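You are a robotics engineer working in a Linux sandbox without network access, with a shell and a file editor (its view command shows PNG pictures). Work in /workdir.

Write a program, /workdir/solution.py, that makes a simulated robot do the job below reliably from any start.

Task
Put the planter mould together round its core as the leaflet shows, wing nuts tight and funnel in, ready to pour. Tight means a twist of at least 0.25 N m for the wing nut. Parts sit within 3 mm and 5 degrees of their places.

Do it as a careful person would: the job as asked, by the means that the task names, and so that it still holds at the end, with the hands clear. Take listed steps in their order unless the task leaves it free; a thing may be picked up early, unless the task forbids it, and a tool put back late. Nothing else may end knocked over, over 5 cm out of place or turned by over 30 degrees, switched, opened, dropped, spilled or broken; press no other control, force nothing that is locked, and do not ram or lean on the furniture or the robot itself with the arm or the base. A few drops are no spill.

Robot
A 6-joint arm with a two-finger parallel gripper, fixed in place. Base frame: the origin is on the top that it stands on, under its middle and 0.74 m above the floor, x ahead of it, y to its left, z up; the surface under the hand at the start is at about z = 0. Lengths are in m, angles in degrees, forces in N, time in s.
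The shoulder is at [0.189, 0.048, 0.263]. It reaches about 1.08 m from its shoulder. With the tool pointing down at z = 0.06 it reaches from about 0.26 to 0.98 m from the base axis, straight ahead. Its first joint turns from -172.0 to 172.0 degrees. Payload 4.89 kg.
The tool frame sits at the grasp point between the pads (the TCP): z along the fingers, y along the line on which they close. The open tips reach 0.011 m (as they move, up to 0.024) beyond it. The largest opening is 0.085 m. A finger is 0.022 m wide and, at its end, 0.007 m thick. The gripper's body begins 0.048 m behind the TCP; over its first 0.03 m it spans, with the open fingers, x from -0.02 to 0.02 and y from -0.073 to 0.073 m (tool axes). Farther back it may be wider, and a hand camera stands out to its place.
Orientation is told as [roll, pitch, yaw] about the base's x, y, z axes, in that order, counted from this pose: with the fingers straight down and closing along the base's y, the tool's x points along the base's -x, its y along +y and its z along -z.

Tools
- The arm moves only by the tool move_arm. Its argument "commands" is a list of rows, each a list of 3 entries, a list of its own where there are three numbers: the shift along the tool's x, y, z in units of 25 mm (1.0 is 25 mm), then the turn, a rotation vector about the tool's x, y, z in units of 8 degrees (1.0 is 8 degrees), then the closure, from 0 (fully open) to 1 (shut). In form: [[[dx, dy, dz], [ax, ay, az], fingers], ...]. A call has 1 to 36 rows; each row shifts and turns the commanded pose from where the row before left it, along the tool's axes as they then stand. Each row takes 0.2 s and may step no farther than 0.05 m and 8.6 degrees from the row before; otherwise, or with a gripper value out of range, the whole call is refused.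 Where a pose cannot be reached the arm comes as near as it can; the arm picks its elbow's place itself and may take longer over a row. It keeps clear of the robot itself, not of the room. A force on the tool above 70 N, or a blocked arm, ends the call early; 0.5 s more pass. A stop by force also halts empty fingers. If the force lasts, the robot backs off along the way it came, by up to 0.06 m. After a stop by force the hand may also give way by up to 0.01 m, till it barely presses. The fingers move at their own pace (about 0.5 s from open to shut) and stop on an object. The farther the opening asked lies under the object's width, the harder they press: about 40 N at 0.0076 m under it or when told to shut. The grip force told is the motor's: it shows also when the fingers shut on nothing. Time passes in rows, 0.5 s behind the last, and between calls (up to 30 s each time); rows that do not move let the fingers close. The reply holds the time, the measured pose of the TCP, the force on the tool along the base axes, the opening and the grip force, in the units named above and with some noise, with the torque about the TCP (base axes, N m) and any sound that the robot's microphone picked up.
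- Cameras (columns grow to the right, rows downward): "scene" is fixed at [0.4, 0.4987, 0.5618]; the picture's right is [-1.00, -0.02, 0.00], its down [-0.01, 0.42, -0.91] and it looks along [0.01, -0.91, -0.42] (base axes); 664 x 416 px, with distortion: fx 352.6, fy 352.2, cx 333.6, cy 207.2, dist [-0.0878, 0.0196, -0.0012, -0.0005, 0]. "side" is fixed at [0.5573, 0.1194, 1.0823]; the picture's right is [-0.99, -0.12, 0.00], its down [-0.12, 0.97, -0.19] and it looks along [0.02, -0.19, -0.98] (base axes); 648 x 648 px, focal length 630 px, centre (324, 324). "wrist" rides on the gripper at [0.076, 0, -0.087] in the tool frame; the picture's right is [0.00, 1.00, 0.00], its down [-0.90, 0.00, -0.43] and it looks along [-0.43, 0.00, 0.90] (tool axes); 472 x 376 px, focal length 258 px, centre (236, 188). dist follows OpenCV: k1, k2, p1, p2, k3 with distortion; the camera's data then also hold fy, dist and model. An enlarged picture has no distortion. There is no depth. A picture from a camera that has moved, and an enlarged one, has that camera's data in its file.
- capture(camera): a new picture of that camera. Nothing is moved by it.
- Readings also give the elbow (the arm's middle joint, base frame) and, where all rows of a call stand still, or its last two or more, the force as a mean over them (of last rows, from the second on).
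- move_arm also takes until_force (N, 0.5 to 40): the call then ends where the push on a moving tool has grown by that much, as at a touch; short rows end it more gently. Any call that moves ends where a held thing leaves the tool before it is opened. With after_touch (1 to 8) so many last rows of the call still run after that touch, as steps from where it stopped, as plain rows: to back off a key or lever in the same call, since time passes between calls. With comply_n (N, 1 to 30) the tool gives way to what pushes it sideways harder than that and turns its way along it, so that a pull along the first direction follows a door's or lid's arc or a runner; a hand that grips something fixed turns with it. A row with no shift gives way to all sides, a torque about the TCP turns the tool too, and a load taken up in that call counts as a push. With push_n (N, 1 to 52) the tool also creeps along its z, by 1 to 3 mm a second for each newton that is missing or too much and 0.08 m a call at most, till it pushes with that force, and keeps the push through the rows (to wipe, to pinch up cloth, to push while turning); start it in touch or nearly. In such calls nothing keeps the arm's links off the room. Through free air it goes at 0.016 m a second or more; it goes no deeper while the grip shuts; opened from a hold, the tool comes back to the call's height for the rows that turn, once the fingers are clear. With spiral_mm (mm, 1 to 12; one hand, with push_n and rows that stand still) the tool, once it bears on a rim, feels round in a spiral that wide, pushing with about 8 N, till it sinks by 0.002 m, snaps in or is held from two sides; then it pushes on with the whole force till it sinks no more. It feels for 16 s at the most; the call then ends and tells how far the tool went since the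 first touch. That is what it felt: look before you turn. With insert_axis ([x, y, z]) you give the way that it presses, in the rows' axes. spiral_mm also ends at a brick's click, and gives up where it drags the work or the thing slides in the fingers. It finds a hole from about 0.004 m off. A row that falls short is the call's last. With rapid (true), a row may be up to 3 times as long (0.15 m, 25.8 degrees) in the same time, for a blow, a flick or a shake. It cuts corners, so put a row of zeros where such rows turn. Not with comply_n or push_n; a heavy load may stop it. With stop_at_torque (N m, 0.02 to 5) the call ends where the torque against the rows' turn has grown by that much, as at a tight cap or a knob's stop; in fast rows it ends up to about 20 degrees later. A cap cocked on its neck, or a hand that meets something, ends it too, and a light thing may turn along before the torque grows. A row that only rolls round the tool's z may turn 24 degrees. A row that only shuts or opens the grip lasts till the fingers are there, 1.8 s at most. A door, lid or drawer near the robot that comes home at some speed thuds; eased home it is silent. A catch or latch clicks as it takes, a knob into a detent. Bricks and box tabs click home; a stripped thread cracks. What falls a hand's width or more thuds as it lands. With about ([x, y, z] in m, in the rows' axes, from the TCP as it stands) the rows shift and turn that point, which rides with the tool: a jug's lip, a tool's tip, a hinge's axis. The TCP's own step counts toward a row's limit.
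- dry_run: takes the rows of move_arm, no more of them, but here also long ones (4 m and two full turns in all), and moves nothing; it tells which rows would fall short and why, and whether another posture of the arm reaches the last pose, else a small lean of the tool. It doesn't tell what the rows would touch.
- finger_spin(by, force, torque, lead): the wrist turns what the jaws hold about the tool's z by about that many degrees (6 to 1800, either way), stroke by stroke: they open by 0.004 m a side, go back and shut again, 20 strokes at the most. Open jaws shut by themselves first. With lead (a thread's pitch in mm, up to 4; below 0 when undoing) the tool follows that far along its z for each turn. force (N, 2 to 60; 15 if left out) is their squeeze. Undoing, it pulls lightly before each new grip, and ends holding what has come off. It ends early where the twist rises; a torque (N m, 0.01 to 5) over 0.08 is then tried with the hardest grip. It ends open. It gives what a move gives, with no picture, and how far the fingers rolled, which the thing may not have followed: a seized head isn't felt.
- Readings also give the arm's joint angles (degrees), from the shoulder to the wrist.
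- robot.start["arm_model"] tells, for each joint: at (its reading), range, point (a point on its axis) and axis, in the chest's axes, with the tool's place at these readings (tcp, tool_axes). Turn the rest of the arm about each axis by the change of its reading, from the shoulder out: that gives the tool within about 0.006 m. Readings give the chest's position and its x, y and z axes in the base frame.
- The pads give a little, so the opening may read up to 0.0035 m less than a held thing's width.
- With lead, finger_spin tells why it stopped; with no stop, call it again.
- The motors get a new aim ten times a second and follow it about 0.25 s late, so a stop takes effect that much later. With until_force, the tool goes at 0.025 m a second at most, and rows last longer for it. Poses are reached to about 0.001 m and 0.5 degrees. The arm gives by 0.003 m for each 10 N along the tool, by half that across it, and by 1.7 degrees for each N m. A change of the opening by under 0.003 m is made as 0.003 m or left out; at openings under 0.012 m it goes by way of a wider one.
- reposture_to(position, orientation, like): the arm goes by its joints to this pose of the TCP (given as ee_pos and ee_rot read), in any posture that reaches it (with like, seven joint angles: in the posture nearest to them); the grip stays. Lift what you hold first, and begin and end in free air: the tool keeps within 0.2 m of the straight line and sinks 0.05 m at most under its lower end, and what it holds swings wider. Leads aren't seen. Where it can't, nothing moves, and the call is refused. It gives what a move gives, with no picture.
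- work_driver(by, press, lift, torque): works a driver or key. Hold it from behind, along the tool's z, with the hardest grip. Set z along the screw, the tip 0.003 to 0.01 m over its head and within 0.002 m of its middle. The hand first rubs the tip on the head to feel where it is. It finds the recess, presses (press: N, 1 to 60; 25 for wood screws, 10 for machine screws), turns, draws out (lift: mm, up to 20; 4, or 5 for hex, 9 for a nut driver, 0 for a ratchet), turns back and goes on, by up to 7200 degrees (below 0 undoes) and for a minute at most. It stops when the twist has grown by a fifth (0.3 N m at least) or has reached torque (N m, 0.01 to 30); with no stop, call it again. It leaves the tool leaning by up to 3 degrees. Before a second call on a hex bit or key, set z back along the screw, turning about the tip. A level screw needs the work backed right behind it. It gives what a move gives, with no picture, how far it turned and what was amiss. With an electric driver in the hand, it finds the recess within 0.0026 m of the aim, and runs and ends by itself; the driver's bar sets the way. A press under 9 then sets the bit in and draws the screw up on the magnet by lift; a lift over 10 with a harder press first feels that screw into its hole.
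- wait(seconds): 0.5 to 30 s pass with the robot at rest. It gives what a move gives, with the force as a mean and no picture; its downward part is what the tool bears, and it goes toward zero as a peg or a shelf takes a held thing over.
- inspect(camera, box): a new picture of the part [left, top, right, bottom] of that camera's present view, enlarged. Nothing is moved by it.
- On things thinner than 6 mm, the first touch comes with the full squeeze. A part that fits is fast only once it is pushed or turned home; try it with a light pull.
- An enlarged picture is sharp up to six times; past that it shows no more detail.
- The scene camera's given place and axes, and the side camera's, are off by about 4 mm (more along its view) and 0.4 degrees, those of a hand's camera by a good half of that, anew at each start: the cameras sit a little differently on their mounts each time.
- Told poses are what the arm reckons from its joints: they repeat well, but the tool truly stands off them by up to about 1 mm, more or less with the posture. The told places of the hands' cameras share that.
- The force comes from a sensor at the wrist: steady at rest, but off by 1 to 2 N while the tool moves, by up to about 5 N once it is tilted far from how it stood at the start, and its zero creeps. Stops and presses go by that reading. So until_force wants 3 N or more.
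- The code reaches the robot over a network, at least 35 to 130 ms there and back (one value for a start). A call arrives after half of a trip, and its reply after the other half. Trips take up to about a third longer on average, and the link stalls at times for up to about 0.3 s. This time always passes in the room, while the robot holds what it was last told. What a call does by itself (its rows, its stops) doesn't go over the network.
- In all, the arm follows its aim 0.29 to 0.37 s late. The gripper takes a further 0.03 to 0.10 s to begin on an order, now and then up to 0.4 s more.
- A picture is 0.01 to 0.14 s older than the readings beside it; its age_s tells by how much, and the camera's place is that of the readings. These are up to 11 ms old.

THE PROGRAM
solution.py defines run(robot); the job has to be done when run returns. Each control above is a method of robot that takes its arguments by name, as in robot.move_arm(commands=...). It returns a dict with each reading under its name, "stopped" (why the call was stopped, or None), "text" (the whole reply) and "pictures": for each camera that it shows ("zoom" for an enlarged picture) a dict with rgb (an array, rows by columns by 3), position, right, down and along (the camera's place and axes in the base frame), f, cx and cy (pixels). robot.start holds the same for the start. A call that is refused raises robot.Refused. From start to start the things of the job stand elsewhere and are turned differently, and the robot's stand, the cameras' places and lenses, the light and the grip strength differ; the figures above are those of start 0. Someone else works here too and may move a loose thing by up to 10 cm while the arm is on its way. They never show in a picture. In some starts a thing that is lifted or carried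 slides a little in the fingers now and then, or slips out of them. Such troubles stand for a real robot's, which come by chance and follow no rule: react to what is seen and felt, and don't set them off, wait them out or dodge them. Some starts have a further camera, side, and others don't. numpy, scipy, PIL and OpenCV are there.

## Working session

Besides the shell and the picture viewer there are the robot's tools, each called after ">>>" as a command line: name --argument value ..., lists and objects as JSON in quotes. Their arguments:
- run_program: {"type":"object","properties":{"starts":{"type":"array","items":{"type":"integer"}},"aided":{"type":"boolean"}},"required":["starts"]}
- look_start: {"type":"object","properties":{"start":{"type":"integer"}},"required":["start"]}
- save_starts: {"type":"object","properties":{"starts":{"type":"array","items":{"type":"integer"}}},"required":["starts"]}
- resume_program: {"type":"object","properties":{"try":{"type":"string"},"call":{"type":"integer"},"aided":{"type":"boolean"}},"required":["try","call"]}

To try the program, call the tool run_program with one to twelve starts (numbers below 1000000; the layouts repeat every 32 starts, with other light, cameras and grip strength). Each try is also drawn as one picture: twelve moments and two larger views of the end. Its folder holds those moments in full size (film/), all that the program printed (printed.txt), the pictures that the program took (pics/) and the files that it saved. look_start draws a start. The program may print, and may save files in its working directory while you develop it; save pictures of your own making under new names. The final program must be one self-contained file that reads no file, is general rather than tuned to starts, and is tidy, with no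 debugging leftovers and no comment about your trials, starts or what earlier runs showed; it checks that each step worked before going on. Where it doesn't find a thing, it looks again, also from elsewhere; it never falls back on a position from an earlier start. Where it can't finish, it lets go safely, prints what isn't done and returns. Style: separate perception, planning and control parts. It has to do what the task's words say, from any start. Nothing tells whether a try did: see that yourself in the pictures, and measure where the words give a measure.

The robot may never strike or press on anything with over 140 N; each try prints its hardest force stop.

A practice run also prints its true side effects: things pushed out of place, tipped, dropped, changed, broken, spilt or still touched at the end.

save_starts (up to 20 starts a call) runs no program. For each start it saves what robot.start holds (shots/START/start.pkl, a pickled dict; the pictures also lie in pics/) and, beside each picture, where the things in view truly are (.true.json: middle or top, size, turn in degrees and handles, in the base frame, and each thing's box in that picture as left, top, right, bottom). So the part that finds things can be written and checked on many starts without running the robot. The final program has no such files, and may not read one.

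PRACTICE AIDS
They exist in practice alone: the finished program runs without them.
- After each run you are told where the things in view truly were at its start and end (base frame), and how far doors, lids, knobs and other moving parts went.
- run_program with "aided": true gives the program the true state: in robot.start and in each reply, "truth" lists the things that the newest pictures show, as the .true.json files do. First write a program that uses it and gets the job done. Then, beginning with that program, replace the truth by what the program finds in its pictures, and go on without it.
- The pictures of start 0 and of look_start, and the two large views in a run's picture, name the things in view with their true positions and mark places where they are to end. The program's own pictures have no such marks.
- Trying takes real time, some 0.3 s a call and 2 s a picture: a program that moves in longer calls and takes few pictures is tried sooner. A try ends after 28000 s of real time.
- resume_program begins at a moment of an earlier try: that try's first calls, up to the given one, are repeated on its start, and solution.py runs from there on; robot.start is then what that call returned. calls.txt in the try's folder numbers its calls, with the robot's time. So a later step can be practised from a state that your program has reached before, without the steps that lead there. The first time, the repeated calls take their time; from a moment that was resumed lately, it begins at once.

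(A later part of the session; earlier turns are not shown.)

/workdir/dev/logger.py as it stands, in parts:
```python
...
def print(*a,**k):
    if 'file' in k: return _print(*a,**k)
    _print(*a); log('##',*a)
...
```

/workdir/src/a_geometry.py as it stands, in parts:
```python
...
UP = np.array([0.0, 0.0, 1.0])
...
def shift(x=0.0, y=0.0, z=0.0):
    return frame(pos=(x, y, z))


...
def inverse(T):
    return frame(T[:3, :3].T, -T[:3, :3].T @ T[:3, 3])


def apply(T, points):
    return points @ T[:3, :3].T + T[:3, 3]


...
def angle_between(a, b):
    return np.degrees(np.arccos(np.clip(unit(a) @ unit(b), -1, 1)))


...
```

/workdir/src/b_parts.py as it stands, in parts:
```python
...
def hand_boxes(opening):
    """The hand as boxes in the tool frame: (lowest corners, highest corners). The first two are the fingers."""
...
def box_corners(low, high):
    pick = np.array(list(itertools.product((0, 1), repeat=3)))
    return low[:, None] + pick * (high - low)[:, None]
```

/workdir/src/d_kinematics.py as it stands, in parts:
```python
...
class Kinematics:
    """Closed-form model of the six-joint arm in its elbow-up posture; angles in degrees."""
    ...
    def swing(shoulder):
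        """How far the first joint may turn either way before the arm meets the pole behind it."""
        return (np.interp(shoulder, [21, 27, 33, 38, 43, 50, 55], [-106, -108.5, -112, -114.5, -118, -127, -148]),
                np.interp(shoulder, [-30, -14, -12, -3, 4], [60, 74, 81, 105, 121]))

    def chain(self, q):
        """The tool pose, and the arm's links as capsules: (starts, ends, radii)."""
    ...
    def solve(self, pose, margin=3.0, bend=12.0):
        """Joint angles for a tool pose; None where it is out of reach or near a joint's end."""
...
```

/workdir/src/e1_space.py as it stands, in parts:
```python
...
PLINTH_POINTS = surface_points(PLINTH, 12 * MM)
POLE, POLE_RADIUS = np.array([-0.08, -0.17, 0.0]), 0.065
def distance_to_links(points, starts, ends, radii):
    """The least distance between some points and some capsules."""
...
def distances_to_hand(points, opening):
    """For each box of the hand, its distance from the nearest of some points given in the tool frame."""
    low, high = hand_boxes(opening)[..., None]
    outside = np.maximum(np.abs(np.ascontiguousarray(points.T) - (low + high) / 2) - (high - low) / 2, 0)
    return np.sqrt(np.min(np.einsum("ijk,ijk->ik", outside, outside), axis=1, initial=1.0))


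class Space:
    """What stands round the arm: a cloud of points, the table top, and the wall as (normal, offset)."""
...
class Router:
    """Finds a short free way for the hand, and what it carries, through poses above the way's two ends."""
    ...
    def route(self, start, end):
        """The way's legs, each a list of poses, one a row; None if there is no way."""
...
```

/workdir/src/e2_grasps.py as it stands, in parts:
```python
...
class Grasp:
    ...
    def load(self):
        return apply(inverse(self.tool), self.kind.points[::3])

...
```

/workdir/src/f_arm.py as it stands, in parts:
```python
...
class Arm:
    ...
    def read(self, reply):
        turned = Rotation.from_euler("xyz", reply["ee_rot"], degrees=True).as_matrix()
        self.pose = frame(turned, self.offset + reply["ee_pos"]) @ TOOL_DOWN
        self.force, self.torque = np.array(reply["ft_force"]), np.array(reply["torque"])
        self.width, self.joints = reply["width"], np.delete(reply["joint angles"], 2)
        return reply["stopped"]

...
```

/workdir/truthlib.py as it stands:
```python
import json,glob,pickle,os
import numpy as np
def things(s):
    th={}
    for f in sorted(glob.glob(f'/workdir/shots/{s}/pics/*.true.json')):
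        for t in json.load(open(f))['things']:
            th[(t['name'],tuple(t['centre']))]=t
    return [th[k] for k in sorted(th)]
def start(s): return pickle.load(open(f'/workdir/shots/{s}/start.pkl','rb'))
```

```bash
cd /workdir; mkdir -p snap; cp -r src snap/src_020
cat dev/logger.py; cat lg.sh ctx.sh; grep -h TIGHT runs/020_start*/log.txt
```

```text
import pickle,time,traceback,sys
from PIL import Image
np.set_printoptions(precision=2,suppress=True,linewidth=200)
LOG=open('log.txt','w'); N=[0]; T0=time.process_time(); SIM=[0.0]; CALLS=[0]
def log(*a): print('%4d %5.0f %4.0f'%(CALLS[0],SIM[0],time.process_time()-T0),*a,file=LOG,flush=True)
_print=print
def print(*a,**k):
    if 'file' in k: return _print(*a,**k)
    _print(*a); log('##',*a)
def dpose(A,B): return np.r_[(B[:3,3]-A[:3,3])*1e3,np.degrees(rotation_vector(B@inverse(A)))]
def where(p):
    r=min(range(len(p.kind.rests)),key=lambda r:angle_between(p.pose[2,:3],p.kind.rests[r][2,:3]))
    return '%s@%.0f,%.0f,%.0f y%.0f r%d'%(p.kind.name[:4],*(p.centre*1e3),heading(p.pose[:3,0]),r)
def snap(name,pic,parts,others=(),extra=None):
    im=pic.rgb.copy()
    try:
        if parts:
            P,n=visible_edges(pic,parts,others)
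            if len(P):
                u=pic.pixels(P); d=pic.distance_to_edge(u,n)
                for (x,y),e in zip(np.rint(u).astype(int),d): im[y,x:x+2]=(0,255,0) if e<1.6 else (255,0,255)
    except Exception as x: log('snap',repr(x))
    N[0]+=1; Image.fromarray(im).save('o%03d_%s.jpg'%(N[0],name),quality=88)
    pickle.dump(dict(png=cv2.imencode('.png',pic.rgb)[1],f=pic.f,centre=pic.centre,told=pic.told,tool=pic.tool,opening=pic.opening,lens=pic.lens.copy(),parts=[(p.kind.name,p.pose) for p in parts],others=[(p.kind.name,p.pose) for p in others],extra=extra),open('o%03d_%s.pkl'%(N[0],name),'wb'))
    return 'o%03d'%N[0]
FITS=[]
_Fit=Fit
class Fit(_Fit):
    def __init__(s,*a,**k):
        _Fit.__init__(s,*a,**k); FITS.append(s)
        if 'lens_spread' in k:
            log('calib %.2f'%s.score,dpose(s.parts[0].pose,s.poses[0]),s.lens_change*1e3)
_locate=locate
def locate(parts,picture,spread,others,about=None):
    FITS.clear(); before=[p.pose for p in parts]; ok=_locate(parts,picture,spread,others,about); who=sys._getframe(1).f_code.co_name.strip('_').replace('look_at_','')
    A=FITS[0].about
    log('  fit',snap(who,picture,parts,others,dict(before=before,spread=spread,about=about)),who,parts[0].kind.name[:4],'/'.join('%.2f'%f.score for f in FITS),'' if ok else 'FAIL',dpose(A,parts[0].pose@inverse(before[0])@A).round(1))
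    return ok
_recognise=recognise
def recognise(picture,blob,hidden,others,kinds):
    g,p=_recognise(picture,blob,hidden,others,kinds)
    c=picture.ground(np.argwhere(blob).mean(0)[::-1],0)
    log('  rec',snap('rec',picture,[p] if p else [],others,dict(blob=np.packbits(blob),hidden=np.packbits(hidden))),'%.2f'%g,where(p) if p else 'none at %s'%(None if c is None else (c[:2]*1e3).round()),'like %.2f'%(likeness(picture,p,hidden) or 0) if p else '')
    return g,p
def wrapm(cls,name,before=None,after=None):
    f=getattr(cls,name)
    def g(s,*a,**k):
        if before: before(s,*a,**k)
        r=f(s,*a,**k)
        if after: after(s,r,*a,**k)
        return r
    setattr(cls,name,g)
def _read(s,r,reply):
    SIM[0]=reply['time_s']; s.text=reply['text']
wrapm(Arm,'read',after=_read)
def _follow(s,r,poses,**k):
    snd=[l for l in s.text.split('\n') if 'sound' in l.lower() or 'heard' in l or 'microphone' in l]
    if r or k or snd or len(poses)==1 or len(poses)==3: log('   mv',len(poses),k or '','z%.1f'%(s.pose[2,3]*1e3),'off',dpose(s.aim,s.pose).round(1),'F',s.force.round(1),'Tz %.2f'%s.torque[2],'w%.1f'%(s.width*1e3),'q6 %.0f'%s.joints[5],'STOP '+r[:60] if r else '',*snd)
    if (r or s._miss(s.aim)>2) and not any(x in (r or '') for x in ('left the tool','torque grew','force on the tool changed')): log('   TEXT',' / '.join(l for l in s.text.split('\n') if not l.startswith(('time','ee_','ft_','torque','width','grip_','joint','chest','elbow')))[:400],'q',s.joints.round(),'want',(poses[-1][:3,3]*1e3).round()); pickle.dump(dict(poses=poses,pose=s.pose,joints=s.joints),open('stop%03d.pkl'%CALLS[0],'wb'))
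wrapm(Arm,'follow',after=_follow)
def _obs(s,pic,*a,**k):
    log(' observed',snap('wide',pic,s.things(),(),dict(foreign=np.packbits(s.floor.foreign),bare=np.packbits(s.floor.bare))),'eye',(pic.eye*1e3).round(),'lost' if s.plate_lost else '','foreign',s.floor.occupied.sum(),'|',', '.join(where(p) for p in s.loose))
wrapm(World,'observe',after=_obs)
wrapm(World,'place_leaflet',after=lambda s,r,pics: log('leaflet',where(s.leaflet) if s.leaflet else None,'wall %.1f %.3f'%(heading(s.wall[0]),s.wall[1]),[snap('survey',p,s.things()) for p in pics] if not s.plate else ''))
wrapm(Scout,'go_to_see',after=lambda s,r,t,d,**k: log(' see',(t*1e3).round(),d,r,'tilt %.0f'%angle_between(s.arm.pose[:3,2],-UP)))
wrapm(Scout,'sweep',before=lambda s,d,done,everywhere=False: None if done() else log('sweep',d,everywhere))
wrapm(Eyes,'align',after=lambda s,r,*a: log('align',s.arm.offset*1e3,s.mount[:3,3]*1e3))
wrapm(Job,'advance',before=lambda s,seat: log('== ADVANCE',seat.kind.name))
def _plan(s,r):
    if r is None:
        log(' plan NONE',s.effort); pickle.dump(dict(cloud=s.space.cloud,wall=s.space.wall,pose=s.start.pose,kind=s.start.grasps[0].kind.name if s.start.grasps else None,goals=[(g.pose,g.entry,g.tilt) for g in s.goals],spots=[t.pose[:2,3] for t in s.stages[::12][:3]]),open('plan%03d.pkl'%N[0],'wb'))
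    else: log(' plan width %.0f slant %.0f tilt %.0f>%.0f'%(r[0].pinch.width*1e3,r[0].slant,*(angle_between((x.pose@r[0].tool)[:3,2],-UP) for x in (s.start,r[1]))),'final' if r[1].grasps is None else 'stage '+where(Part(r[0].kind,r[1].pose)),'effort',s.effort)
wrapm(Planner,'first_transfer',after=_plan)
def _route(s,r,a,b):
    if r is None:
        log(' NO ROUTE',(a[:3,3]*1e3).round(),(b[:3,3]*1e3).round(),getattr(s,'ends',None) and [round(e[1]*1e3,1) for e in s.ends]); pickle.dump(dict(cloud=s.space.cloud,wall=s.space.wall,a=a,b=b,opening=s.opening,load=s.load),open('route%03d.pkl'%CALLS[0],'wb'))
wrapm(Router,'route',after=_route)
wrapm(Hand,'_lower',after=lambda s,r,seat,goal,h,f: log('  lowered',f,dpose(goal,s.part.pose).round(1)))
def _nutlook(s,r,seat):
    f=max(FITS[-6:],key=lambda f:f.score); log('  nut',snap('nut',f.pictures[0],[Part(NUT,f.poses[0])],s.world.things()),sorted(round(f.score,2) for f in FITS[-6:])[::-2].__repr__().replace('np.float64',''),dpose(seat.pose,r@turn('z',-heading(r[:3,0]))).round(1))
wrapm(NutDriver,'_look',after=_nutlook)
wrapm(NutDriver,'_pull_tight',after=lambda s,r,idle: log('  TIGHT',r,'%.2f'%(s.arm.torque[2]-idle)))
class Counting:
    def __init__(s,r): s.r=r; s.start=r.start; s.Refused=r.Refused
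    def __getattr__(s,n):
        def f(**k):
            CALLS[0]+=1; return getattr(s.r,n)(**k)
        return f
_run=run
def run(robot):
    try: _run(Counting(robot))
    except Exception:
        log(traceback.format_exc()); _print('CRASH',traceback.format_exc()[-300:])
    log('end')
#!/bin/bash
# lg.sh run from to [width]: log lines by call number
awk -v a=$2 -v b=$3 '$1>=a && $1<=b' runs/$1/log.txt | sed -E 's/ +/ /g; s/\| .*//; s/stopped in row//; s/the force on the tool changed.*/touch/' | cut -c1-${4:-170}
#!/bin/bash
# ctx.sh run nth before [after] [width]: log lines before the nth '##'
n=$(grep -n "##" runs/$1/log.txt | sed -n "$2p" | cut -d: -f1)
sed -n "$((n-$3)),$((n+${4:-0}))p" runs/$1/log.txt | sed -E "s/^ *([0-9]+) +[0-9]+ +[0-9]+/\1/; s/ +/ /g; s/\| .*//; s/stopped in row//; s/the force on the tool changed.*/touch/; s/\{'stop_at_torque': 0.15\}/T/; s/\{'until_force': ([0-9]+)\}/U\1/; s/off //; s/Trying again: //" | cut -c1-${5:-130}
 362   557   54   TIGHT True 0.53
 468   747   59   TIGHT False 0.09
 481   765   59   TIGHT True 0.57
 391   600   62   TIGHT True 0.47
 499   788   67   TIGHT True 0.55
 354   559   50   TIGHT True 0.58
 459   754   55   TIGHT True 0.51
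 411   614   58   TIGHT True 0.66
 526   810   62   TIGHT True 0.73
 391   623   58   TIGHT True 0.61
 544   904   79   TIGHT True 0.54
 380   616   65   TIGHT True 0.67
 498   834   77   TIGHT True 0.67
 376   586   54   TIGHT True 0.71
 365   624   46   TIGHT True 0.55
 478   827   50   TIGHT True 0.62
 372   601   49   TIGHT True 0.53
 482   798   55   TIGHT True 0.60
```

```bash
cd /workdir; grep -n "plan" runs/020_start2/log.txt | cut -c1-220
```

```text
57:  61    91   24  plan width 50 slant 0 tilt 0>0 final effort 26
80:  86   123   28  plan width 12 slant 0 tilt 0>0 final effort 19
104: 110   160   30  plan width 19 slant 0 tilt 0>0 final effort 4
126: 134   196   33  plan width 19 slant 0 tilt 0>0 final effort 4
150: 158   230   35  plan width 19 slant 0 tilt 0>0 final effort 4
172: 185   274   37  plan width 17 slant 0 tilt 0>0 stage side@-60,-740,33 y180 r0 effort 107
189: 202   307   41  plan width 17 slant 0 tilt 0>0 stage side@-60,-740,33 y180 r0 effort 193
209: 220   340   46  plan width 17 slant 0 tilt 0>0 stage side@-60,-740,33 y180 r0 effort 191
228: 237   366   50  plan width 17 slant 0 tilt 0>0 stage side@-60,-740,33 y180 r0 effort 194
248: 256   391   55  plan width 17 slant 0 tilt 0>0 stage side@-60,-740,33 y180 r0 effort 194
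266: 273   424   60  plan width 17 slant 0 tilt 0>0 stage side@-60,-740,33 y180 r0 effort 191
285: 291   460   64  plan width 17 slant 0 tilt 0>0 stage side@-60,-740,33 y180 r0 effort 191
306: 313   487   69  plan width 17 slant 0 tilt 0>0 stage side@-60,-740,33 y180 r0 effort 194
324: 331   522   75  plan width 17 slant 0 tilt 0>0 stage side@-60,-740,33 y180 r0 effort 191
343: 350   567   79  plan width 17 slant 0 tilt 0>0 stage side@-60,-740,33 y180 r0 effort 194
362: 368   600   83  plan width 17 slant 0 tilt 0>0 stage side@-60,-740,33 y180 r0 effort 191
380: 384   625   88  plan width 17 slant 0 tilt 0>0 stage side@-60,-740,33 y180 r0 effort 194
399: 401   658   92  plan width 17 slant 0 tilt 0>0 stage side@-60,-740,33 y180 r0 effort 194
419: 419   692   98  plan width 17 slant 0 tilt 0>0 stage side@-60,-740,33 y180 r0 effort 194
```

```bash
cd /workdir; bash lg.sh 020_start2 183 240 200; cat src/b_parts.py | sed -n 1,152p
```

```text
 183 274 37 rec o091 0.89 side@462,-834,33 y-151 r0 like 0.94
 185 274 37 observed o092 eye [ 460. -799. 309.] foreign 406 
 185 274 37 plan width 17 slant 0 tilt 0>0 stage side@-60,-740,33 y180 r0 effort 107
 187 282 38 fit o093 pick side 0.82/0.82 [-0.4 -0.6 -0.1 0. 0. -0.1]
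 188 285 38 mv 8 {'until_force': 8} z93.6 off [-1. -0.1 -0.1 -0.1 -0.1 0. ] F [-0.3 -0.6 0.2] Tz 0.02 w38.8 q6 11 
 189 286 38 mv 5 {'until_force': 8} z73.8 off [-0.9 -0.2 0.1 -0.2 -0.2 0.1] F [-0.4 -0.3 0.3] Tz 0.02 w38.8 q6 11 
 190 288 38 mv 1 z73.8 off [-0.8 -0.5 0.1 0.1 0. 0.1] F [-0.2 -0.9 0.8] Tz 0.00 w16.3 q6 11 
 192 291 38 mv 3 z157.9 off [-0.5 -0.1 -0.8 0.2 0.1 0.1] F [-0.9 -0.3 -0.9] Tz 0.01 w16.3 q6 10 
 195 296 38 fit o094 held side 0.89 [-0.4 -1.2 -1.3 0.2 -0. 0.4]
 197 300 38 mv 7 {'until_force': 5} z73.9 off [-0.4 0.1 2.1 0. 0.1 0.1] F [-1. 0.1 2.8] Tz 0.02 w16.3 q6 2 
 198 301 38 mv 1 z72.6 off [-0.7 -0. 0.8 0.1 0.1 0.1] F [-0.8 -0.4 0.7] Tz 0.00 w38.8 q6 2 
 199 303 38 == ADVANCE side piece
 200 307 38 see [ -60. -741. 32.] 0.28 True tilt 20
 202 307 38 rec o095 0.80 side@-60,-740,33 y-179 r0 like 0.92
 202 307 39 observed o096 eye [ -24. -727. 309.] foreign 406 
 202 307 39 NO ROUTE [ -60. -740. 105.] [ 103. -549. 187.] [np.float64(24.6), np.float64(17.2)]
 202 307 40 NO ROUTE [ -60. -740. 105.] [ 103. -549. 187.] [np.float64(24.6), np.float64(17.2)]
 202 307 41 NO ROUTE [ -60. -740. 105.] [ 103. -549. 187.] [np.float64(24.6), np.float64(17.2)]
 202 307 41 NO ROUTE [ -60. -740. 105.] [ 103. -549. 187.] [np.float64(24.6), np.float64(17.2)]
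 202 307 41 plan width 17 slant 0 tilt 0>0 stage side@-60,-740,33 y180 r0 effort 193
 205 321 42 fit o097 pick side 0.93 [0.1 0.6 0.4 0. 0. 0. ]
 206 323 42 mv 7 {'until_force': 8} z94.5 off [-0.2 0.5 0.9 -0. 0.3 -0.1] F [-0.6 -0.3 0.5] Tz 0.00 w38.8 q6 138 
 207 325 42 mv 6 {'until_force': 8} z73.6 off [-0.4 0.7 0.9 -0.1 -0. -0.2] F [-0.5 -0.3 0.2] Tz 0.01 w38.8 q6 138 
 208 326 42 mv 1 z73.8 off [-0.4 0.6 1.1 -0.1 0.1 -0.2] F [-0.2 0.1 1. ] Tz 0.02 w16.3 q6 138 
 210 329 42 mv 1 z104.7 off [-0.5 -0.3 0.9 0. -0.1 0.1] F [-0.4 -0.2 -1.1] Tz 0.00 w16.3 q6 138 
 211 329 42 fit o098 held side 0.84/0.84 [-0.7 1.1 -0.6 -0. -0.5 -0. ]
 212 331 42 mv 3 z84.6 off [-0.8 0.5 0.9 -0.1 0.1 0.1] F [-0.1 0.2 -0.5] Tz 0.00 w16.3 q6 139 
 213 332 42 mv 1 z83.9 off [-0.4 0.7 0.4 -0.1 0.3 0. ] F [ 0. 0.6 -0.3] Tz 0.00 w16.3 q6 139 
 214 333 42 mv 1 z84.6 off [-0.7 0.3 0.5 -0. 0.4 0. ] F [ 0.2 0. -0.8] Tz 0.00 w16.3 q6 139 
 215 335 42 mv 7 {'until_force': 5} z73.9 off [-0.4 0.3 0.1 0.3 0.2 0. ] F [-0.6 0.1 0.5] Tz 0.01 w16.3 q6 139 STOP  7: touch
 216 336 42 mv 1 z73.8 off [-0.4 0.3 0. 0.3 0.2 0. ] F [-0.3 0. 0.2] Tz 0.01 w38.8 q6 139 
 217 338 42 == ADVANCE side piece
 218 340 42 see [ -60. -739. 33.] 0.28 True tilt 20
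 220 340 43 rec o099 0.84 side@-60,-741,33 y-180 r0 like 0.95
 220 340 43 observed o100 eye [ 34. -819. 283.] foreign 406 
 220 340 43 NO ROUTE [ -59. -741. 105.] [ 103. -549. 187.] [np.float64(24.8), np.float64(17.2)]
 220 340 44 NO ROUTE [ -59. -741. 105.] [ 103. -549. 187.] [np.float64(24.8), np.float64(17.2)]
 220 340 45 NO ROUTE [ -59. -741. 105.] [ 103. -549. 187.] [np.float64(24.8), np.float64(17.2)]
 220 340 45 NO ROUTE [ -59. -741. 105.] [ 103. -549. 187.] [np.float64(24.8), np.float64(17.2)]
 220 340 46 plan width 17 slant 0 tilt 0>0 stage side@-60,-740,33 y180 r0 effort 191
 222 346 46 fit o101 pick side 0.91 [-0.2 0.4 0.1 0. 0. -0. ]
 223 348 46 mv 7 {'until_force': 8} z94.0 off [ 0.2 0.2 0.5 0.1 0.2 -0.1] F [ 0.4 -0.4 0. ] Tz 0.02 w38.8 q6 139 
 224 350 46 mv 6 {'until_force': 8} z72.9 off [ 0.3 0.4 -0.1 -0.1 -0. -0.2] F [-0.4 -0.1 -0.4] Tz 0.01 w38.8 q6 138 
 225 352 46 mv 1 z73.0 off [ 0.3 0.4 -0. -0.2 0. -0.2] F [-0.4 -0.4 0.1] Tz 0.01 w16.3 q6 138 
 227 355 46 mv 1 z103.1 off [-0.1 0.3 -0. -0. 0. -0.3] F [-0.1 0.5 -1.7] Tz 0.01 w16.3 q6 139 
 228 355 46 fit o102 held side 0.85 [-0.4 1. -0.6 -0.2 -0.5 0. ]
 230 357 46 mv 1 z83.8 off [ 0. 0.5 0.2 0.2 -0. -0.3] F [-0.3 -0.3 -1.1] Tz -0.01 w16.3 q6 139 
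 231 358 46 mv 1 z83.4 off [ 0.3 0.4 -0.1 0. 0.2 -0.3] F [ 0.4 -0.1 -0.3] Tz 0.00 w16.3 q6 139 
 232 360 46 mv 7 {'until_force': 5} z72.9 off [ 0.5 0.2 2.2 -0.1 0.3 -0.3] F [0.2 0.9 3.8] Tz 0.02 w16.3 q6 139 
 233 362 46 mv 1 z72.8 off [ 0.5 0.3 2.1 -0.1 0.3 -0.3] F [-0.4 0. -0.5] Tz 0.00 w38.8 q6 139 
 234 364 46 == ADVANCE side piece
 235 366 46 see [ -59. -740. 32.] 0.28 True tilt 28
 237 366 47 rec o103 0.84 side@-59,-740,33 y-180 r0 like 0.91
 237 366 47 observed o104 eye [ 50. -731. 289.] foreign 406 
 237 366 48 NO ROUTE [ -59. -740. 105.] [ 103. -549. 187.] [np.float64(24.7), np.float64(17.2)]
 237 366 48 NO ROUTE [ -59. -740. 105.] [ 103. -549. 187.] [np.float64(24.7), np.float64(17.2)]
 237 366 49 NO ROUTE [ -59. -740. 105.] [ 103. -549. 187.] [np.float64(24.7), np.float64(17.2)]
 237 366 50 NO ROUTE [ -59. -740. 105.] [ 103. -549. 187.] [np.float64(24.7), np.float64(17.2)]
 237 366 50 plan width 17 slant 0 tilt 0>0 stage side@-60,-740,33 y180 r0 effort 194
 239 372 50 fit o105 pick side 0.93 [-0.4 0.3 0.1 0. 0. -0.1]
 240 375 50 mv 7 {'until_force': 8} z94.0 off [ 0.1 1. 0.5 -0. 0.1 -0.1] F [ 0. -0.3 -0.1] Tz 0.02 w38.8 q6 139 


# ======================================================================================
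# The parts of the mould and the hand (dimensions in mm, origins at the bottom)
# ======================================================================================

def plate_solids(steps):
    rings = [((110, 75), 0), ((110, 75), 20), ((51.1, 51.1), 20), ((50.9, 50.9), 17)]
    body = sweep(np.array([[(x, y, z) for x, y in rectangle(*half)] for half, z in rings]) * MM, False)
    stud = [(0, 20), (8, 20), (8, 107.2), (4, 107.2), (4, 130), (3, 132.7), (0, 132.7)]
    return [body] + [lathe(stud, steps // 2, at=(x, 0)) for x in (-80, 80)]


def foot_solids(steps):
    rib = sweep(np.array([[(x, -3, 8), (x, 3, 8), (x, 0, 11)] for x in (26, 47)]) * MM, False)
    return [slab(rectangle(50, 50), 0, 7.9),
            lathe([(46.8, 8), (49.9, 8), (49.9, 12), (48.3, 12), (46.8, 10.4)], steps),
            lathe([(0, 8), (27.2, 8), (27.2, 20.5), (25.6, 22), (0, 22)], 8),
            lathe([(0, 22), (5, 22), (5, 31.5), (3.5, 33), (0, 33)], steps // 2)] + [
        moved(rib, turn("z", angle)) for angle in (0, 90, 180, 270)]


def core_solids(steps):
    return [lathe([(0, 0), (19, 0), (16.2, 37), (13.5, 40), (6, 40), (6, 59), (5, 60), (0, 60)], steps)]


def side_solids(steps):
    """A quarter of the wall; the mould's axis lies SIDE_RADIUS behind its origin."""
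    sections = []
    for share, end in [(-1, True)] + [(s, False) for s in np.linspace(-1, 1, steps // 4 + 1)] + [(1, True)]:
        corners = []
        for radius, z in [(27.6, 0), (46, 0), (46, 48), (42, 48), (42, 64), (40, 66), (27.6, 66)]:
            angle = share * (np.pi / 4 - (0.2 if end else 3.4) / radius)
            if radius < 30:
                radius *= np.cos(np.pi / 8) / np.cos(abs(angle) - np.pi / 8)
            corners.append((radius * np.cos(angle) - SIDE_RADIUS, radius * np.sin(angle), max(z, 3.2 * end)))
        sections.append(corners)
    return [sweep(np.array(sections) * MM, False)]


def collar_solids(steps):
    return [lathe([(44.1, 0), (48, 0), (48, 34), (44.1, 34), (42.6, 32.5), (42.6, 1.5)], steps)]


def bar_solids(steps):
    def with_hole(x, radius, left, right):
        angle = np.arange(steps // 2) * 4 * np.pi / steps
        way = np.stack([np.cos(angle), np.sin(angle)], axis=1)
        border = way / np.abs(way).max(axis=1, keepdims=True)
        border = np.stack([np.interp(border[:, 0], [-1, 1], [left, right]), 16.85 * border[:, 1]], axis=1)
        hole, mouth = way * radius + (x, 0), way * (radius + 1.5) + (x, 0)
        rings = [(border, 0), (border, 13.85), (mouth, 13.85), (hole, 12.4), (hole, 1.5), (mouth, 0)]
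        return np.stack([np.c_[ring, np.full(len(ring), z)] for ring, z in rings], axis=1) * MM

    thirds = [(-80, 4.5, -97.85, -40), (0, 7.7, -40, 40), (80, 4.5, 40, 97.85)]
    solids = [sweep(with_hole(*third), True) for third in thirds]
    vertices = np.vstack([v for v, _ in solids])
    faces = np.vstack([f + k * len(solids[0][0]) for k, (_, f) in enumerate(solids)])
    seam = np.all(np.isclose(np.abs(vertices[faces][..., 0]), 40 * MM), axis=1) & (np.ptp(vertices[faces][..., 0], axis=1) < MM)
    return [(vertices, faces[~seam])]


def nut_solids(steps):
    outline = [(7, 2.4), (20.2, 7.2), (21, 9), (21, 19.6), (19.9, 21.8), (16.7, 23), (11.9, 21.9), (7, 11)]
    wing = moved(slab(outline, -1.9, 1.9), turn("x", 90))
    hub = lathe([(5.3, 0), (9.5, 0), (8.1, 13), (4.7, 13), (4.1, 1.2)], steps // 2)
    return [hub, wing, moved(wing, turn("z", 180))]


def funnel_solids(steps):
    return [lathe([(4.7, 0), (6.3, 0), (7.3, 1), (7.3, 13.5), (10.7, 13.5), (26, 36), (26, 48), (24, 48), (24, 36.7),
                   (4.7, 13.7)], steps)]


def leaflet_solids(_):
    return [sweep(np.array([[(x, 0, 0), (x, 153.5, 265), (x, 193, 0)] for x in (-210, 210)]) * MM, False)]


def surface_points(mesh, spacing):
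    """Points that cover a mesh, about one in each cube of the given size."""
    points = []
    for a, b, c in mesh.triangles:
        u, v = (np.linspace(0, 1, int(1.5 * np.linalg.norm(edge) / spacing) + 2) for edge in (b - a, c - b))
        points.append((a + u[:, None, None] * (b - a + v[None, :, None] * (c - b))).reshape(-1, 3))
    points = np.vstack([mesh.vertices] + points)
    return points[np.unique(np.floor(points / spacing), axis=0, return_index=True)[1]]


class Kind:
    """A kind of part: its shape, its colour, the ways it can lie (upright first) and its symmetry."""

    def __init__(self, name, colour, solids, tilts, period):
        self.name, self.colour, self.period = name, colour, period
        self.mesh, self.rough = Mesh(solids(64)), Mesh(solids(16))
        self.centre = (self.mesh.vertices.min(axis=0) + self.mesh.vertices.max(axis=0)) / 2
        self.radius = np.linalg.norm(self.mesh.vertices - self.centre, axis=1).max()
        self.points = surface_points(Mesh(solids(32)), np.interp(self.radius, [0.1, 0.14, 0.27], [3, 6, 8]) * MM)
        self.rests = []
        for tilt in tilts:
            centre = apply(tilt, self.centre)
            self.rests.append(shift(-centre[0], -centre[1], -apply(tilt, self.mesh.vertices)[:, 2].min()) @ tilt)

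    def lying(self, rest, x, y, yaw):
        return shift(x, y) @ turn("z", yaw) @ self.rests[rest]

    def span(self, rest):
        """After how many degrees of yaw the part looks the same again as it lies; 0 if it always does."""
        return self.period if abs(self.rests[rest][2, 2]) > 0.999 else 360


SIDE_RADIUS = 33.0
UPRIGHT, INVERTED = np.eye(4), turn("x", 180)
PLATE = Kind("plate", "grey", plate_solids, [UPRIGHT], 180)
FOOT = Kind("foot piece", "blue", foot_solids, [UPRIGHT], 90)
CORE = Kind("core", "grey", core_solids, [UPRIGHT, turn("x", 94.3)], 0)
SIDE = Kind("side piece", "teal", side_solids,
            [UPRIGHT, turn("y", -90), *(turn("y", 90) @ turn("z", roll) for roll in (-11.2, 11.2)), INVERTED], 360)
COLLAR = Kind("collar", "orange", collar_solids, [UPRIGHT, turn("x", 90)], 0)
BAR = Kind("clamp bar", "wood", bar_solids, [UPRIGHT, turn("x", 90)], 180)
NUT = Kind("wing nut", "brass", nut_solids, [UPRIGHT, *(turn("x", 96.6) @ turn("z", roll) for roll in (0, -14.5, 14.5))], 180)
FUNNEL = Kind("funnel", "yellow", funnel_solids, [UPRIGHT, turn("x", 62.6), INVERTED], 0)
KINDS = [PLATE, FOOT, CORE, SIDE, COLLAR, BAR, NUT, FUNNEL]
LEAFLET = Kind("leaflet", "grey", leaflet_solids, [UPRIGHT], 360)
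PLINTH = Mesh([slab([(152, 133), (-115, 133), (-115, -217), (152, -217)], 66, 103)])

FULL_OPENING, PAD_HALF = 0.0853, 0.011


def finger_reach(opening):
    """How far the finger tips stand beyond the TCP at an opening."""
    return np.sqrt(0.0572 ** 2 - (opening / 2 - 0.0053) ** 2) - 0.0325


@lru_cache(maxsize=64)
def hand_boxes(opening):
    """The hand as boxes in the tool frame: (lowest corners, highest corners). The first two are the fingers."""
    y, tip = opening / 2 / MM, finger_reach(opening) / MM
    paired = [((-11, y, tip - 38), (11, y + 7.2, tip)),
              ((-14, y + 6, tip - 38), (14, y + 14, tip - 30)),
              ((-20, y + 1, tip - 56), (20, y + 31, tip - 38)),
              ((-20, 0, -94), (20, 62 + 0.27 * y, tip - 56))]
    boxes = []
    for (x0, y0, z0), (x1, y1, z1) in paired:
        boxes += [((x0, y0, z0), (x1, y1, z1)), ((x0, -y1, z0), (x1, -y0, z1))]
    boxes += [((-20, -35, -90), (20, 35, -48)), ((-38, -38, -135), (38, 38, -84)), ((-57, -19, -114), (-35, 19, -72)),
              ((38, -7, -125), (70, 7, -96)), ((64, -16, -114), (97, 16, -74))]
    return np.array(boxes).transpose(1, 0, 2) * MM


def box_corners(low, high):
    pick = np.array(list(itertools.product((0, 1), repeat=3)))
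    return low[:, None] + pick * (high - low)[:, None]
```

```bash
cd /workdir; cat dev/load.py | head -40; cat src/d_kinematics.py; ls runs/020_start2/route* | head -3; ls runs/020_start{5,6,7}/route* | wc -l
```

```text
import glob as _g
for _f in sorted(_g.glob('/workdir/src/*.py')): exec(compile(open(_f).read(),_f,'exec'))
exec(open('/workdir/dev/common.py').read())
np.set_printoptions(precision=2,suppress=True,linewidth=170)
def overlay(pic,parts,others=(),hand=False):
    im=pic.rgb.copy()
    if parts:
        P,n=visible_edges(pic,parts,others); u=pic.pixels(P); d=pic.distance_to_edge(u,n)
        for (x,y),e in zip(np.rint(u).astype(int),d): im[y:y+2,x:x+2]=(0,255,0) if e<1.6 else (255,0,255)
    if hand:
        m=pic.hand_mask.astype(np.uint8); im[(m-cv2.erode(m,np.ones((3,3))))>0]=(255,255,0)
    return im
def dpose(A,B):
    return np.r_[(B[:3,3]-A[:3,3])*1e3,np.degrees(rotation_vector(B@inverse(A)))]
KIND={k.name:k for k in KINDS+[LEAFLET]}
def reload_pic(f,lens=None):
    d=pickle.load(open(f,'rb')); T=d['told']
    if 'png' in d: d['rgb']=cv2.imdecode(d['png'],1)
    p=Picture(dict(rgb=d['rgb'],f=d['f'],cx=d['centre'][0]+.5,cy=d['centre'][1]+.5,right=T[:3,0],down=T[:3,1],along=T[:3,2],position=T[:3,3]),d['lens'].copy() if lens is None else lens,inverse(d['tool'])@T,d['opening'])
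    p.extra=d.get('extra')
    return p,[Part(KIND[n],P) for n,P in d.get('parts',[])],[Part(KIND[n],P) for n,P in d.get('others',[])]


# ======================================================================================
# Planning: the arm's kinematics
# ======================================================================================

TOOL_DOWN = frame(np.diag([-1.0, 1.0, -1.0]))


class Kinematics:
    """Closed-form model of the six-joint arm in its elbow-up posture; angles in degrees."""

    FOLDED = 160.5

    def __init__(self, start):
        model, used = start["arm_model"], [0, 1, 3, 4, 5, 6]
        point, axis = np.array(model["point"])[used], np.array(model["axis"])[used]
        self.limits = np.array(model["range"])[used]
        self.base = point[0] + start["chest position"]
        flat = point - np.outer(point @ axis[1], axis[1])
        self.upper, self.fore = np.linalg.norm(flat[2] - flat[1]), np.linalg.norm(flat[3] - flat[2])
        self.aside = (point[5] - point[0]) @ axis[1]
        self.link = (point[4] - point[5]) @ axis[4]
        self.tool = (model["tcp"] - point[4]) @ axis[5]

    @staticmethod
    def _plane(azimuth):
        c, s = np.cos(azimuth), np.sin(azimuth)
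        return np.array([c, s, 0.0]), np.array([-s, c, 0.0])

    @staticmethod
    def swing(shoulder):
        """How far the first joint may turn either way before the arm meets the pole behind it."""
        return (np.interp(shoulder, [21, 27, 33, 38, 43, 50, 55], [-106, -108.5, -112, -114.5, -118, -127, -148]),
                np.interp(shoulder, [-30, -14, -12, -3, 4], [60, 74, 81, 105, 121]))

    def chain(self, q):
        """The tool pose, and the arm's links as capsules: (starts, ends, radii)."""
        q1, q2, q3, q4, q5, q6 = np.radians(q)
        ahead, left = self._plane(q1)
        elbow = self.base + self.upper * (ahead * np.sin(q2) + UP * np.cos(q2))
        wrist = elbow + self.fore * (ahead * np.sin(q2 + q3) + UP * np.cos(q2 + q3))
        pitch = q2 + q3 - q4
        out, down = ahead * np.cos(pitch) - UP * np.sin(pitch), -ahead * np.sin(pitch) - UP * np.cos(pitch)
        knuckle = wrist + self.aside * left
        centre = knuckle + self.link * out
        z = down * np.sin(q5) + left * np.cos(q5)
        x = -out * np.cos(q6) - cross(z, out) * np.sin(q6)
        pose = frame(np.stack([x, cross(z, x), z], axis=1), centre + self.tool * z)
        links = [(self.base - 0.15 * UP, self.base, 0.07),
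                 (self.base, self.base + 0.15 * left, 0.07),
                 (self.base + 0.138 * left, elbow + 0.138 * left, 0.06),
                 (elbow + 0.15 * left, elbow, 0.065),
                 (elbow, wrist, 0.05),
                 (wrist - 0.02 * left, knuckle, 0.046),
                 (knuckle - 0.025 * out, centre, 0.046),
                 (centre - 0.025 * z, centre + 0.13 * z, 0.044)]
        return pose, tuple(np.array(column) for column in zip(*links))

    def solve(self, pose, margin=3.0, bend=12.0):
        """Joint angles for a tool pose; None where it is out of reach or near a joint's end."""
        x, z = pose[:3, 0], pose[:3, 2]
        centre = pose[:3, 3] - self.tool * z - self.base
        radius = np.hypot(centre[0], centre[1])
        if radius < 1.15 * self.aside:
            return None
        q1 = np.arctan2(centre[1], centre[0]) - np.arcsin(self.aside / radius)
        ahead, left = self._plane(q1)
        if abs(z @ left) > 0.93:
            return None
        pitch = np.arctan2(-z @ ahead, -z[2])
        out = ahead * np.cos(pitch) - UP * np.sin(pitch)
        far, high = centre @ ahead - self.link * np.cos(pitch), centre[2] + self.link * np.sin(pitch)
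        cosine = (far ** 2 + high ** 2 - self.upper ** 2 - self.fore ** 2) / (2 * self.upper * self.fore)
        if not np.cos(np.radians(self.FOLDED - bend / 4)) < cosine < np.cos(np.radians(bend)):
            return None
        q3 = np.arccos(cosine)
        q2 = np.arctan2(far, high) - np.arctan2(self.fore * np.sin(q3), self.upper + self.fore * cosine)
        q = np.degrees([q1, q2, q3, q2 + q3 - pitch, np.arccos(z @ left), np.arctan2(-x @ cross(z, out), -x @ out)])
        inside = np.all(q > self.limits[:, 0] + margin) and np.all(q < self.limits[:, 1] - margin)
        return q if inside else None
runs/020_start2/route202.pkl
runs/020_start2/route220.pkl
runs/020_start2/route237.pkl
32
```

```bash
cd /workdir; cat whyplan.py | head -20; cat > whyroute.py <<'E'
import sys,pickle
exec(open('dev/load.py').read())
import truthlib
f=sys.argv[1]; s=int(f.split('start')[1].split('/')[0])
K=Kinematics(truthlib.start(s%32))
d=pickle.load(open(f,'rb'))
sp=Space(K,[d['cloud'][len(PLINTH_POINTS):]],d['wall'])
def parts(joints,opening,load):
    self=sp
    tool, links = K.chain(joints)
    near = self.cloud[self.tree.query_ball_point(apply(tool, np.array([0.01, 0, -0.06])), 0.125)]
    corners = apply(tool, box_corners(*hand_boxes(opening)))
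    hand = np.minimum(distances_to_hand(apply(inverse(tool), near), opening), corners[..., 2].min(axis=1))
    normal, offset = self.wall
    starts, ends, radii = (column[2:] for column in links)
    r=dict(fing=hand[:2].min(),hand=hand[2:].min(),wall=offset - (corners @ normal).max(),
       links=distance_to_links(self.sparse, starts, ends, radii + self.ELBOW_ROOM),plinth=distance_to_links(PLINTH_POINTS, starts, ends, radii + 0.003),
       pole=distance_to_links(POLE[None], starts[2:3] * (1, 1, 0), ends[2:3] * (1, 1, 0), 0.09),floor=np.min(np.minimum(starts[:, 2], ends[:, 2]) - radii) - 0.01,
       lwall=np.min(offset - np.maximum(starts @ normal, ends @ normal) - radii) - 0.01,self1=distance_to_links(corners.reshape(-1, 3), *(column[:5] for column in links)) - 0.005,
       self2=distance_to_links(np.array([starts[-1], ends[-1]]), *(column[:4] for column in links)) - 0.055)
    low,high=K.swing(joints[1]); r['swing']=min(joints[0]-low,high-joints[0])/1e3
    if load is not None:
        P=apply(tool,load); r['load']=self.tree.query(P)[0].min(); r['loadz']=P[:,2].min()
    return {k:round(float(v)*1e3,1) for k,v in r.items() if v<0.03}
for n in 'ab':
    q=K.solve(d[n],0,0); print(n,(d[n][:3,3]*1e3).round(),'tilt %.0f'%angle_between(d[n][:3,2],-UP),q if q is None else (q.round(),K.swing(q[1]),parts(q,d['opening'],d['load'])))
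print('opening',d['opening'],'wall',d['wall'])
R=Router(sp,d['opening'],d['load']); print('route',R.route(d['a'],d['b']) is not None)
if len(sys.argv)>2:
  for n in 'ab':
    for lv in (0.002,0.005,0.01,0.02,0.03,0.06,0.09,0.13,0.18,0.25):
        q=K.solve(shift(z=lv)@d[n],0,0); print(n,lv,q if q is None else (q.round(),parts(q,d['opening'],d['load'])))
E
python3 whyroute.py runs/020_start2/route202.pkl v
```

```text
exec(open('dev/load.py').read())
from collections import Counter
def load_plan(f):
    s=int(f.split('start')[1].split('/')[0]); d=pickle.load(open(f,'rb')); K=Kinematics(start(s%32))
    sp=Space(K,[d['cloud']],d['wall']); part=Part(KIND[d['kind']],d['pose'])
    return sp,part,[Stop(*g) for g in d['goals']],d['spots']
if __name__=='__main__':
  for f in sys.argv[1:]:
    sp,part,goals,spots=load_plan(f); t0=time.time(); pl=Planner(sp,part,goals,spots); r=pl.first_transfer()
    print(f,part.kind.name,(part.centre*1e3).round(),'up',part.pose[2,:3].round(2),'spots',np.round(spots,2).tolist(),'effort',pl.effort,'%.0fs'%(time.time()-t0),'shunned',len(pl.shunned),r and ('ok',r[0].pinch.width,r[0].slant,r[1].grasps is None))
    print('  pick',dict(Counter(why(sp,g,pl.start) for g in pl.start.grasps)))
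    print('  goal',dict(Counter(why(sp,g,o) for g in grasps_of(part.kind,part.kind.rests[0]) for o in pl.goals)))
a [ -60. -740.  105.] tilt 0 (array([-110.,   46.,   76.,  122.,   90.,  160.]), (np.float64(-122.17349229485764), np.float64(121.0)), {'swing': 12.7, 'loadz': 24.6})
b [ 103. -549.  187.] tilt 0 (array([-100.,   17.,  111.,  128.,   90., -155.]), (np.float64(-106.0), np.float64(121.0)), {'pole': 19.8, 'swing': 6.4, 'load': 17.2})
opening 0.019 wall (array([ 1., -0.,  0.]), np.float64(0.6755379620900054))
route False
a 0.002 (array([-110.,   46.,   76.,  122.,   90.,  160.]), {'swing': 12.5, 'loadz': 26.6})
a 0.005 (array([-110.,   46.,   76.,  122.,   90.,  160.]), {'swing': 12.2, 'loadz': 29.6})
a 0.01 (array([-110.,   46.,   76.,  121.,   90.,  160.]), {'swing': 11.7})
a 0.02 (array([-110.,   45.,   76.,  120.,   90.,  160.]), {'pole': 29.2, 'swing': 10.8})
a 0.03 (array([-110.,   44.,   75.,  119.,   90.,  160.]), {'pole': 26.4, 'swing': 9.9})
a 0.06 (array([-110.,   42.,   74.,  116.,   90.,  160.]), {'pole': 18.6, 'swing': 7.9})
a 0.09 (array([-110.,   40.,   72.,  112.,   90.,  160.]), {'pole': 11.8, 'swing': 6.7})
a 0.13 (array([-110.,   38.,   69.,  108.,   90.,  160.]), {'pole': 4.6, 'swing': 5.3})
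a 0.18 (array([-110.,   37.,   65.,  101.,   90.,  160.]), {'pole': -1.5, 'swing': 4.3})
a 0.25 (array([-110.,   35.,   56.,   92.,   90.,  160.]), {'pole': -5.2, 'swing': 3.7})
b 0.002 (array([-100.,   17.,  111.,  127.,   90., -155.]), {'pole': 19.8, 'swing': 6.4, 'load': 19.1})
b 0.005 (array([-100.,   17.,  110.,  127.,   90., -155.]), {'pole': 19.8, 'swing': 6.4, 'load': 22.0})
b 0.01 (array([-100.,   16.,  110.,  126.,   90., -155.]), {'pole': 19.8, 'swing': 6.4, 'load': 26.8})
b 0.02 (array([-100.,   15.,  109.,  125.,   90., -155.]), {'pole': 19.8, 'swing': 6.4})
b 0.03 (array([-100.,   15.,  109.,  123.,   90., -155.]), {'pole': 19.8, 'swing': 6.4})
b 0.06 (array([-100.,   12.,  106.,  119.,   90., -155.]), {'pole': 19.8, 'swing': 6.4})
b 0.09 (array([-100.,   10.,  104.,  114.,   90., -155.]), {'pole': 19.8, 'swing': 6.4})
b 0.13 (array([-100.,    8.,  100.,  108.,   90., -155.]), {'pole': 19.8, 'swing': 6.4})
b 0.18 (array([-100.,    7.,   94.,  101.,   90., -155.]), {'pole': 19.8, 'swing': 6.4})
b 0.25 (array([-100.,    6.,   85.,   91.,   90., -155.]), {'pole': 19.8, 'swing': 6.4})
```

```bash
cd /workdir; for s in 5 6 7; do echo == $s; ls runs/020_start$s/route* | xargs -n1 basename | tr '\n' ' '; echo; python3 whyroute.py $(ls runs/020_start$s/route* | head -1); python3 whyroute.py $(ls runs/020_start$s/route* | tail -1); done
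```

```text
== 5
route162.pkl route163.pkl route164.pkl route165.pkl route166.pkl route167.pkl route168.pkl route169.pkl route170.pkl route171.pkl route172.pkl route173.pkl route174.pkl 
a [ -48. -649.   72.] tilt 59 (array([-130.,   51.,  117.,  198.,   36.,  126.]), (np.float64(-132.14100467286713), np.float64(121.0)), {'pole': 21.1, 'swing': 2.6})
b [  49. -708.  205.] tilt 20 (array([-95.,  37.,  79., 115., 110., -73.]), (np.float64(-113.92306899516478), np.float64(121.0)), {'swing': 18.9})
opening 0.0828 wall (array([ 1., -0.,  0.]), np.float64(0.6844733627766814))
route False
a [ -60. -628.   86.] tilt 59 (array([-132.,   48.,  120.,  196.,   35.,  122.]), (np.float64(-124.35124188433649), np.float64(121.0)), {'pole': 6.1, 'swing': -7.8})
b [ 286. -533.  416.] tilt 0 (array([-80.,  10.,  84.,  94.,  90., 152.]), (np.float64(-106.0), np.float64(121.0)), {'swing': 25.6})
opening 0.0828 wall (array([ 1., -0.,  0.]), np.float64(0.6844733627766814))
route False
== 6
route041.pkl route402.pkl route403.pkl route404.pkl route405.pkl route406.pkl route407.pkl 
a [ -11. -271.  264.] tilt 40 (array([-103.,  -28.,  152.,  142.,  126.,  140.]), (np.float64(-106.0), np.float64(61.44022372373934)), {'swing': 3.0})
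b [-168. -918.  320.] tilt 20 (array([-113.,   60.,   24.,  104.,   88.,   38.]), (np.float64(-148.0), np.float64(121.0)), {})
opening 0.0853 wall (array([ 1.  , -0.03,  0.  ]), np.float64(0.6532489383837498))
route False
a [-133. -571.  142.] tilt 90 (array([-134.,   69.,   47.,   26.,   58.,   -0.]), (np.float64(-148.0), np.float64(121.0)), {'swing': 13.7})
b [ 205. -487.  190.] tilt 0 (array([-89.,  12., 117., 129.,  90., -15.]), (np.float64(-106.0), np.float64(121.0)), {'swing': 17.3})
opening 0.054 wall (array([ 1., -0.,  0.]), np.float64(0.644637407511125))
route False
== 7
route465.pkl route466.pkl route467.pkl route468.pkl route469.pkl route470.pkl route471.pkl route472.pkl route473.pkl route474.pkl route475.pkl route476.pkl 
a [ 183. -426.  133.] tilt 99 (array([-123.,   46.,  113.,   53.,   34.,  -15.]), (np.float64(-121.68380810581982), np.float64(121.0)), {'fing': 26.2, 'pole': -0.3, 'swing': -1.3})
b [ 254. -427.  190.] tilt 0 (array([-82.,   7., 123., 130.,  90., -17.]), (np.float64(-106.0), np.float64(121.0)), {'fing': 23.4, 'swing': 23.9})
opening 0.054 wall (array([1., 0., 0.]), np.float64(0.6892660780305792))
route False
a [ 166. -425.  131.] tilt 99 (array([-125.,   46.,  112.,   54.,   36.,  -14.]), (np.float64(-122.25667125751707), np.float64(121.0)), {'pole': -0.5, 'swing': -2.7})
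b [ 219. -493.  416.] tilt 0 (array([-87.,   1.,  93.,  94.,  90., -63.]), (np.float64(-106.0), np.float64(114.78081879277043)), {'swing': 18.9})
opening 0.054 wall (array([1., 0., 0.]), np.float64(0.6892660780305792))
route False
```

```bash
cd /workdir; bash ctx.sh 020_start5 1 14 14 170
```

```text
127 mv 1 z104.5 [ 0.7 0.5 1.8 -0.3 0.3 0.3] F [-0.2 0.5 0.9] Tz 0.02 w30.7 q6 52 
129 fit o063 confirm side 0.92 [-0. -0. -0. -0.1 0.1 -0. ]
129 == ADVANCE side piece
130 see [ 292. -706. 33.] 0.28 True tilt 0
131 fit o064 observe side 0.91 [ 1.1 -1. -0. 0. 0. 0.2]
132 rec o065 0.90 side@294,-707,33 y166 r0 like 0.96
132 rec o066 0.00 none at [ 310. -708.] 
132 observed o067 eye [ 350. -668. 301.] foreign 598 
132 plan width 19 slant 0 tilt 0>0 final effort 4
134 fit o068 pick side 0.93 [ 0.1 -0.4 -0.1 0. 0. -0. ]
135 mv 8 U8 z100.4 [-0.2 -0.2 0.5 0.1 0.3 -0.1] F [0. 0.7 0.8] Tz 0.03 w31.3 q6 22 
136 mv 6 U8 z80.1 [-0.4 -0.2 0.6 -0.1 -0.1 -0.1] F [-0.2 0.6 0.4] Tz 0.01 w31.3 q6 22 
137 mv 1 z80.0 [-0.4 -0.2 0.5 -0.1 -0.1 -0.1] F [0.3 0.8 0.6] Tz 0.00 w18.8 q6 22 
139 mv 4 z108.4 [-0.1 0.1 0. -0.1 -0.1 -0.1] F [ 0.3 1. -0.9] Tz 0.01 w0.0 q6 22 STOP  1: the held thing left the tool; the commande
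139 ## stopped on the way:  1: the held thing left the tool; the commanded pose is now the measured one.
140 == ADVANCE side piece
141 see [ 294. -706. 33.] 0.28 True tilt 0
142 fit o069 observe side 0.97 [ 1. 0.2 -0.1 0. 0. 0.1]
142 fit o070 observe wing 0.90 [ 1.7 -1. 0.1 -0.1 -0. 0.1]
143 rec o071 0.90 side@349,-707,13 y-178 r1 like 0.99
143 observed o072 eye [ 256. -650. 303.] foreign 598 
144 see [ 349. -707. 13.] 0.28 True tilt 0
145 fit o073 observe clam 0.90 [ 1.3 -0.6 0. 0. 0. 0.2]
145 fit o074 observe wing 0.79/0.77 [ 0.3 -0.3 -0. -0.1 0. 0.1]
146 rec o075 0.93 side@349,-707,14 y-176 r1 like 0.99
146 observed o076 eye [ 296. -748. 284.] foreign 598 
146 plan width 65 slant 60 tilt 30>60 stage side@-20,-700,33 y120 r0 effort 122
149 fit o077 pick side 0.99 [-0.1 0.2 -0.5 0.1 -0.4 -0. ]
150 mv 8 U8 z40.6 [ 0.2 0.2 1. 0.1 -0.1 -0.1] F [ 1. -0.8 1.3] Tz -0.05 w83.2 q6 112 
```

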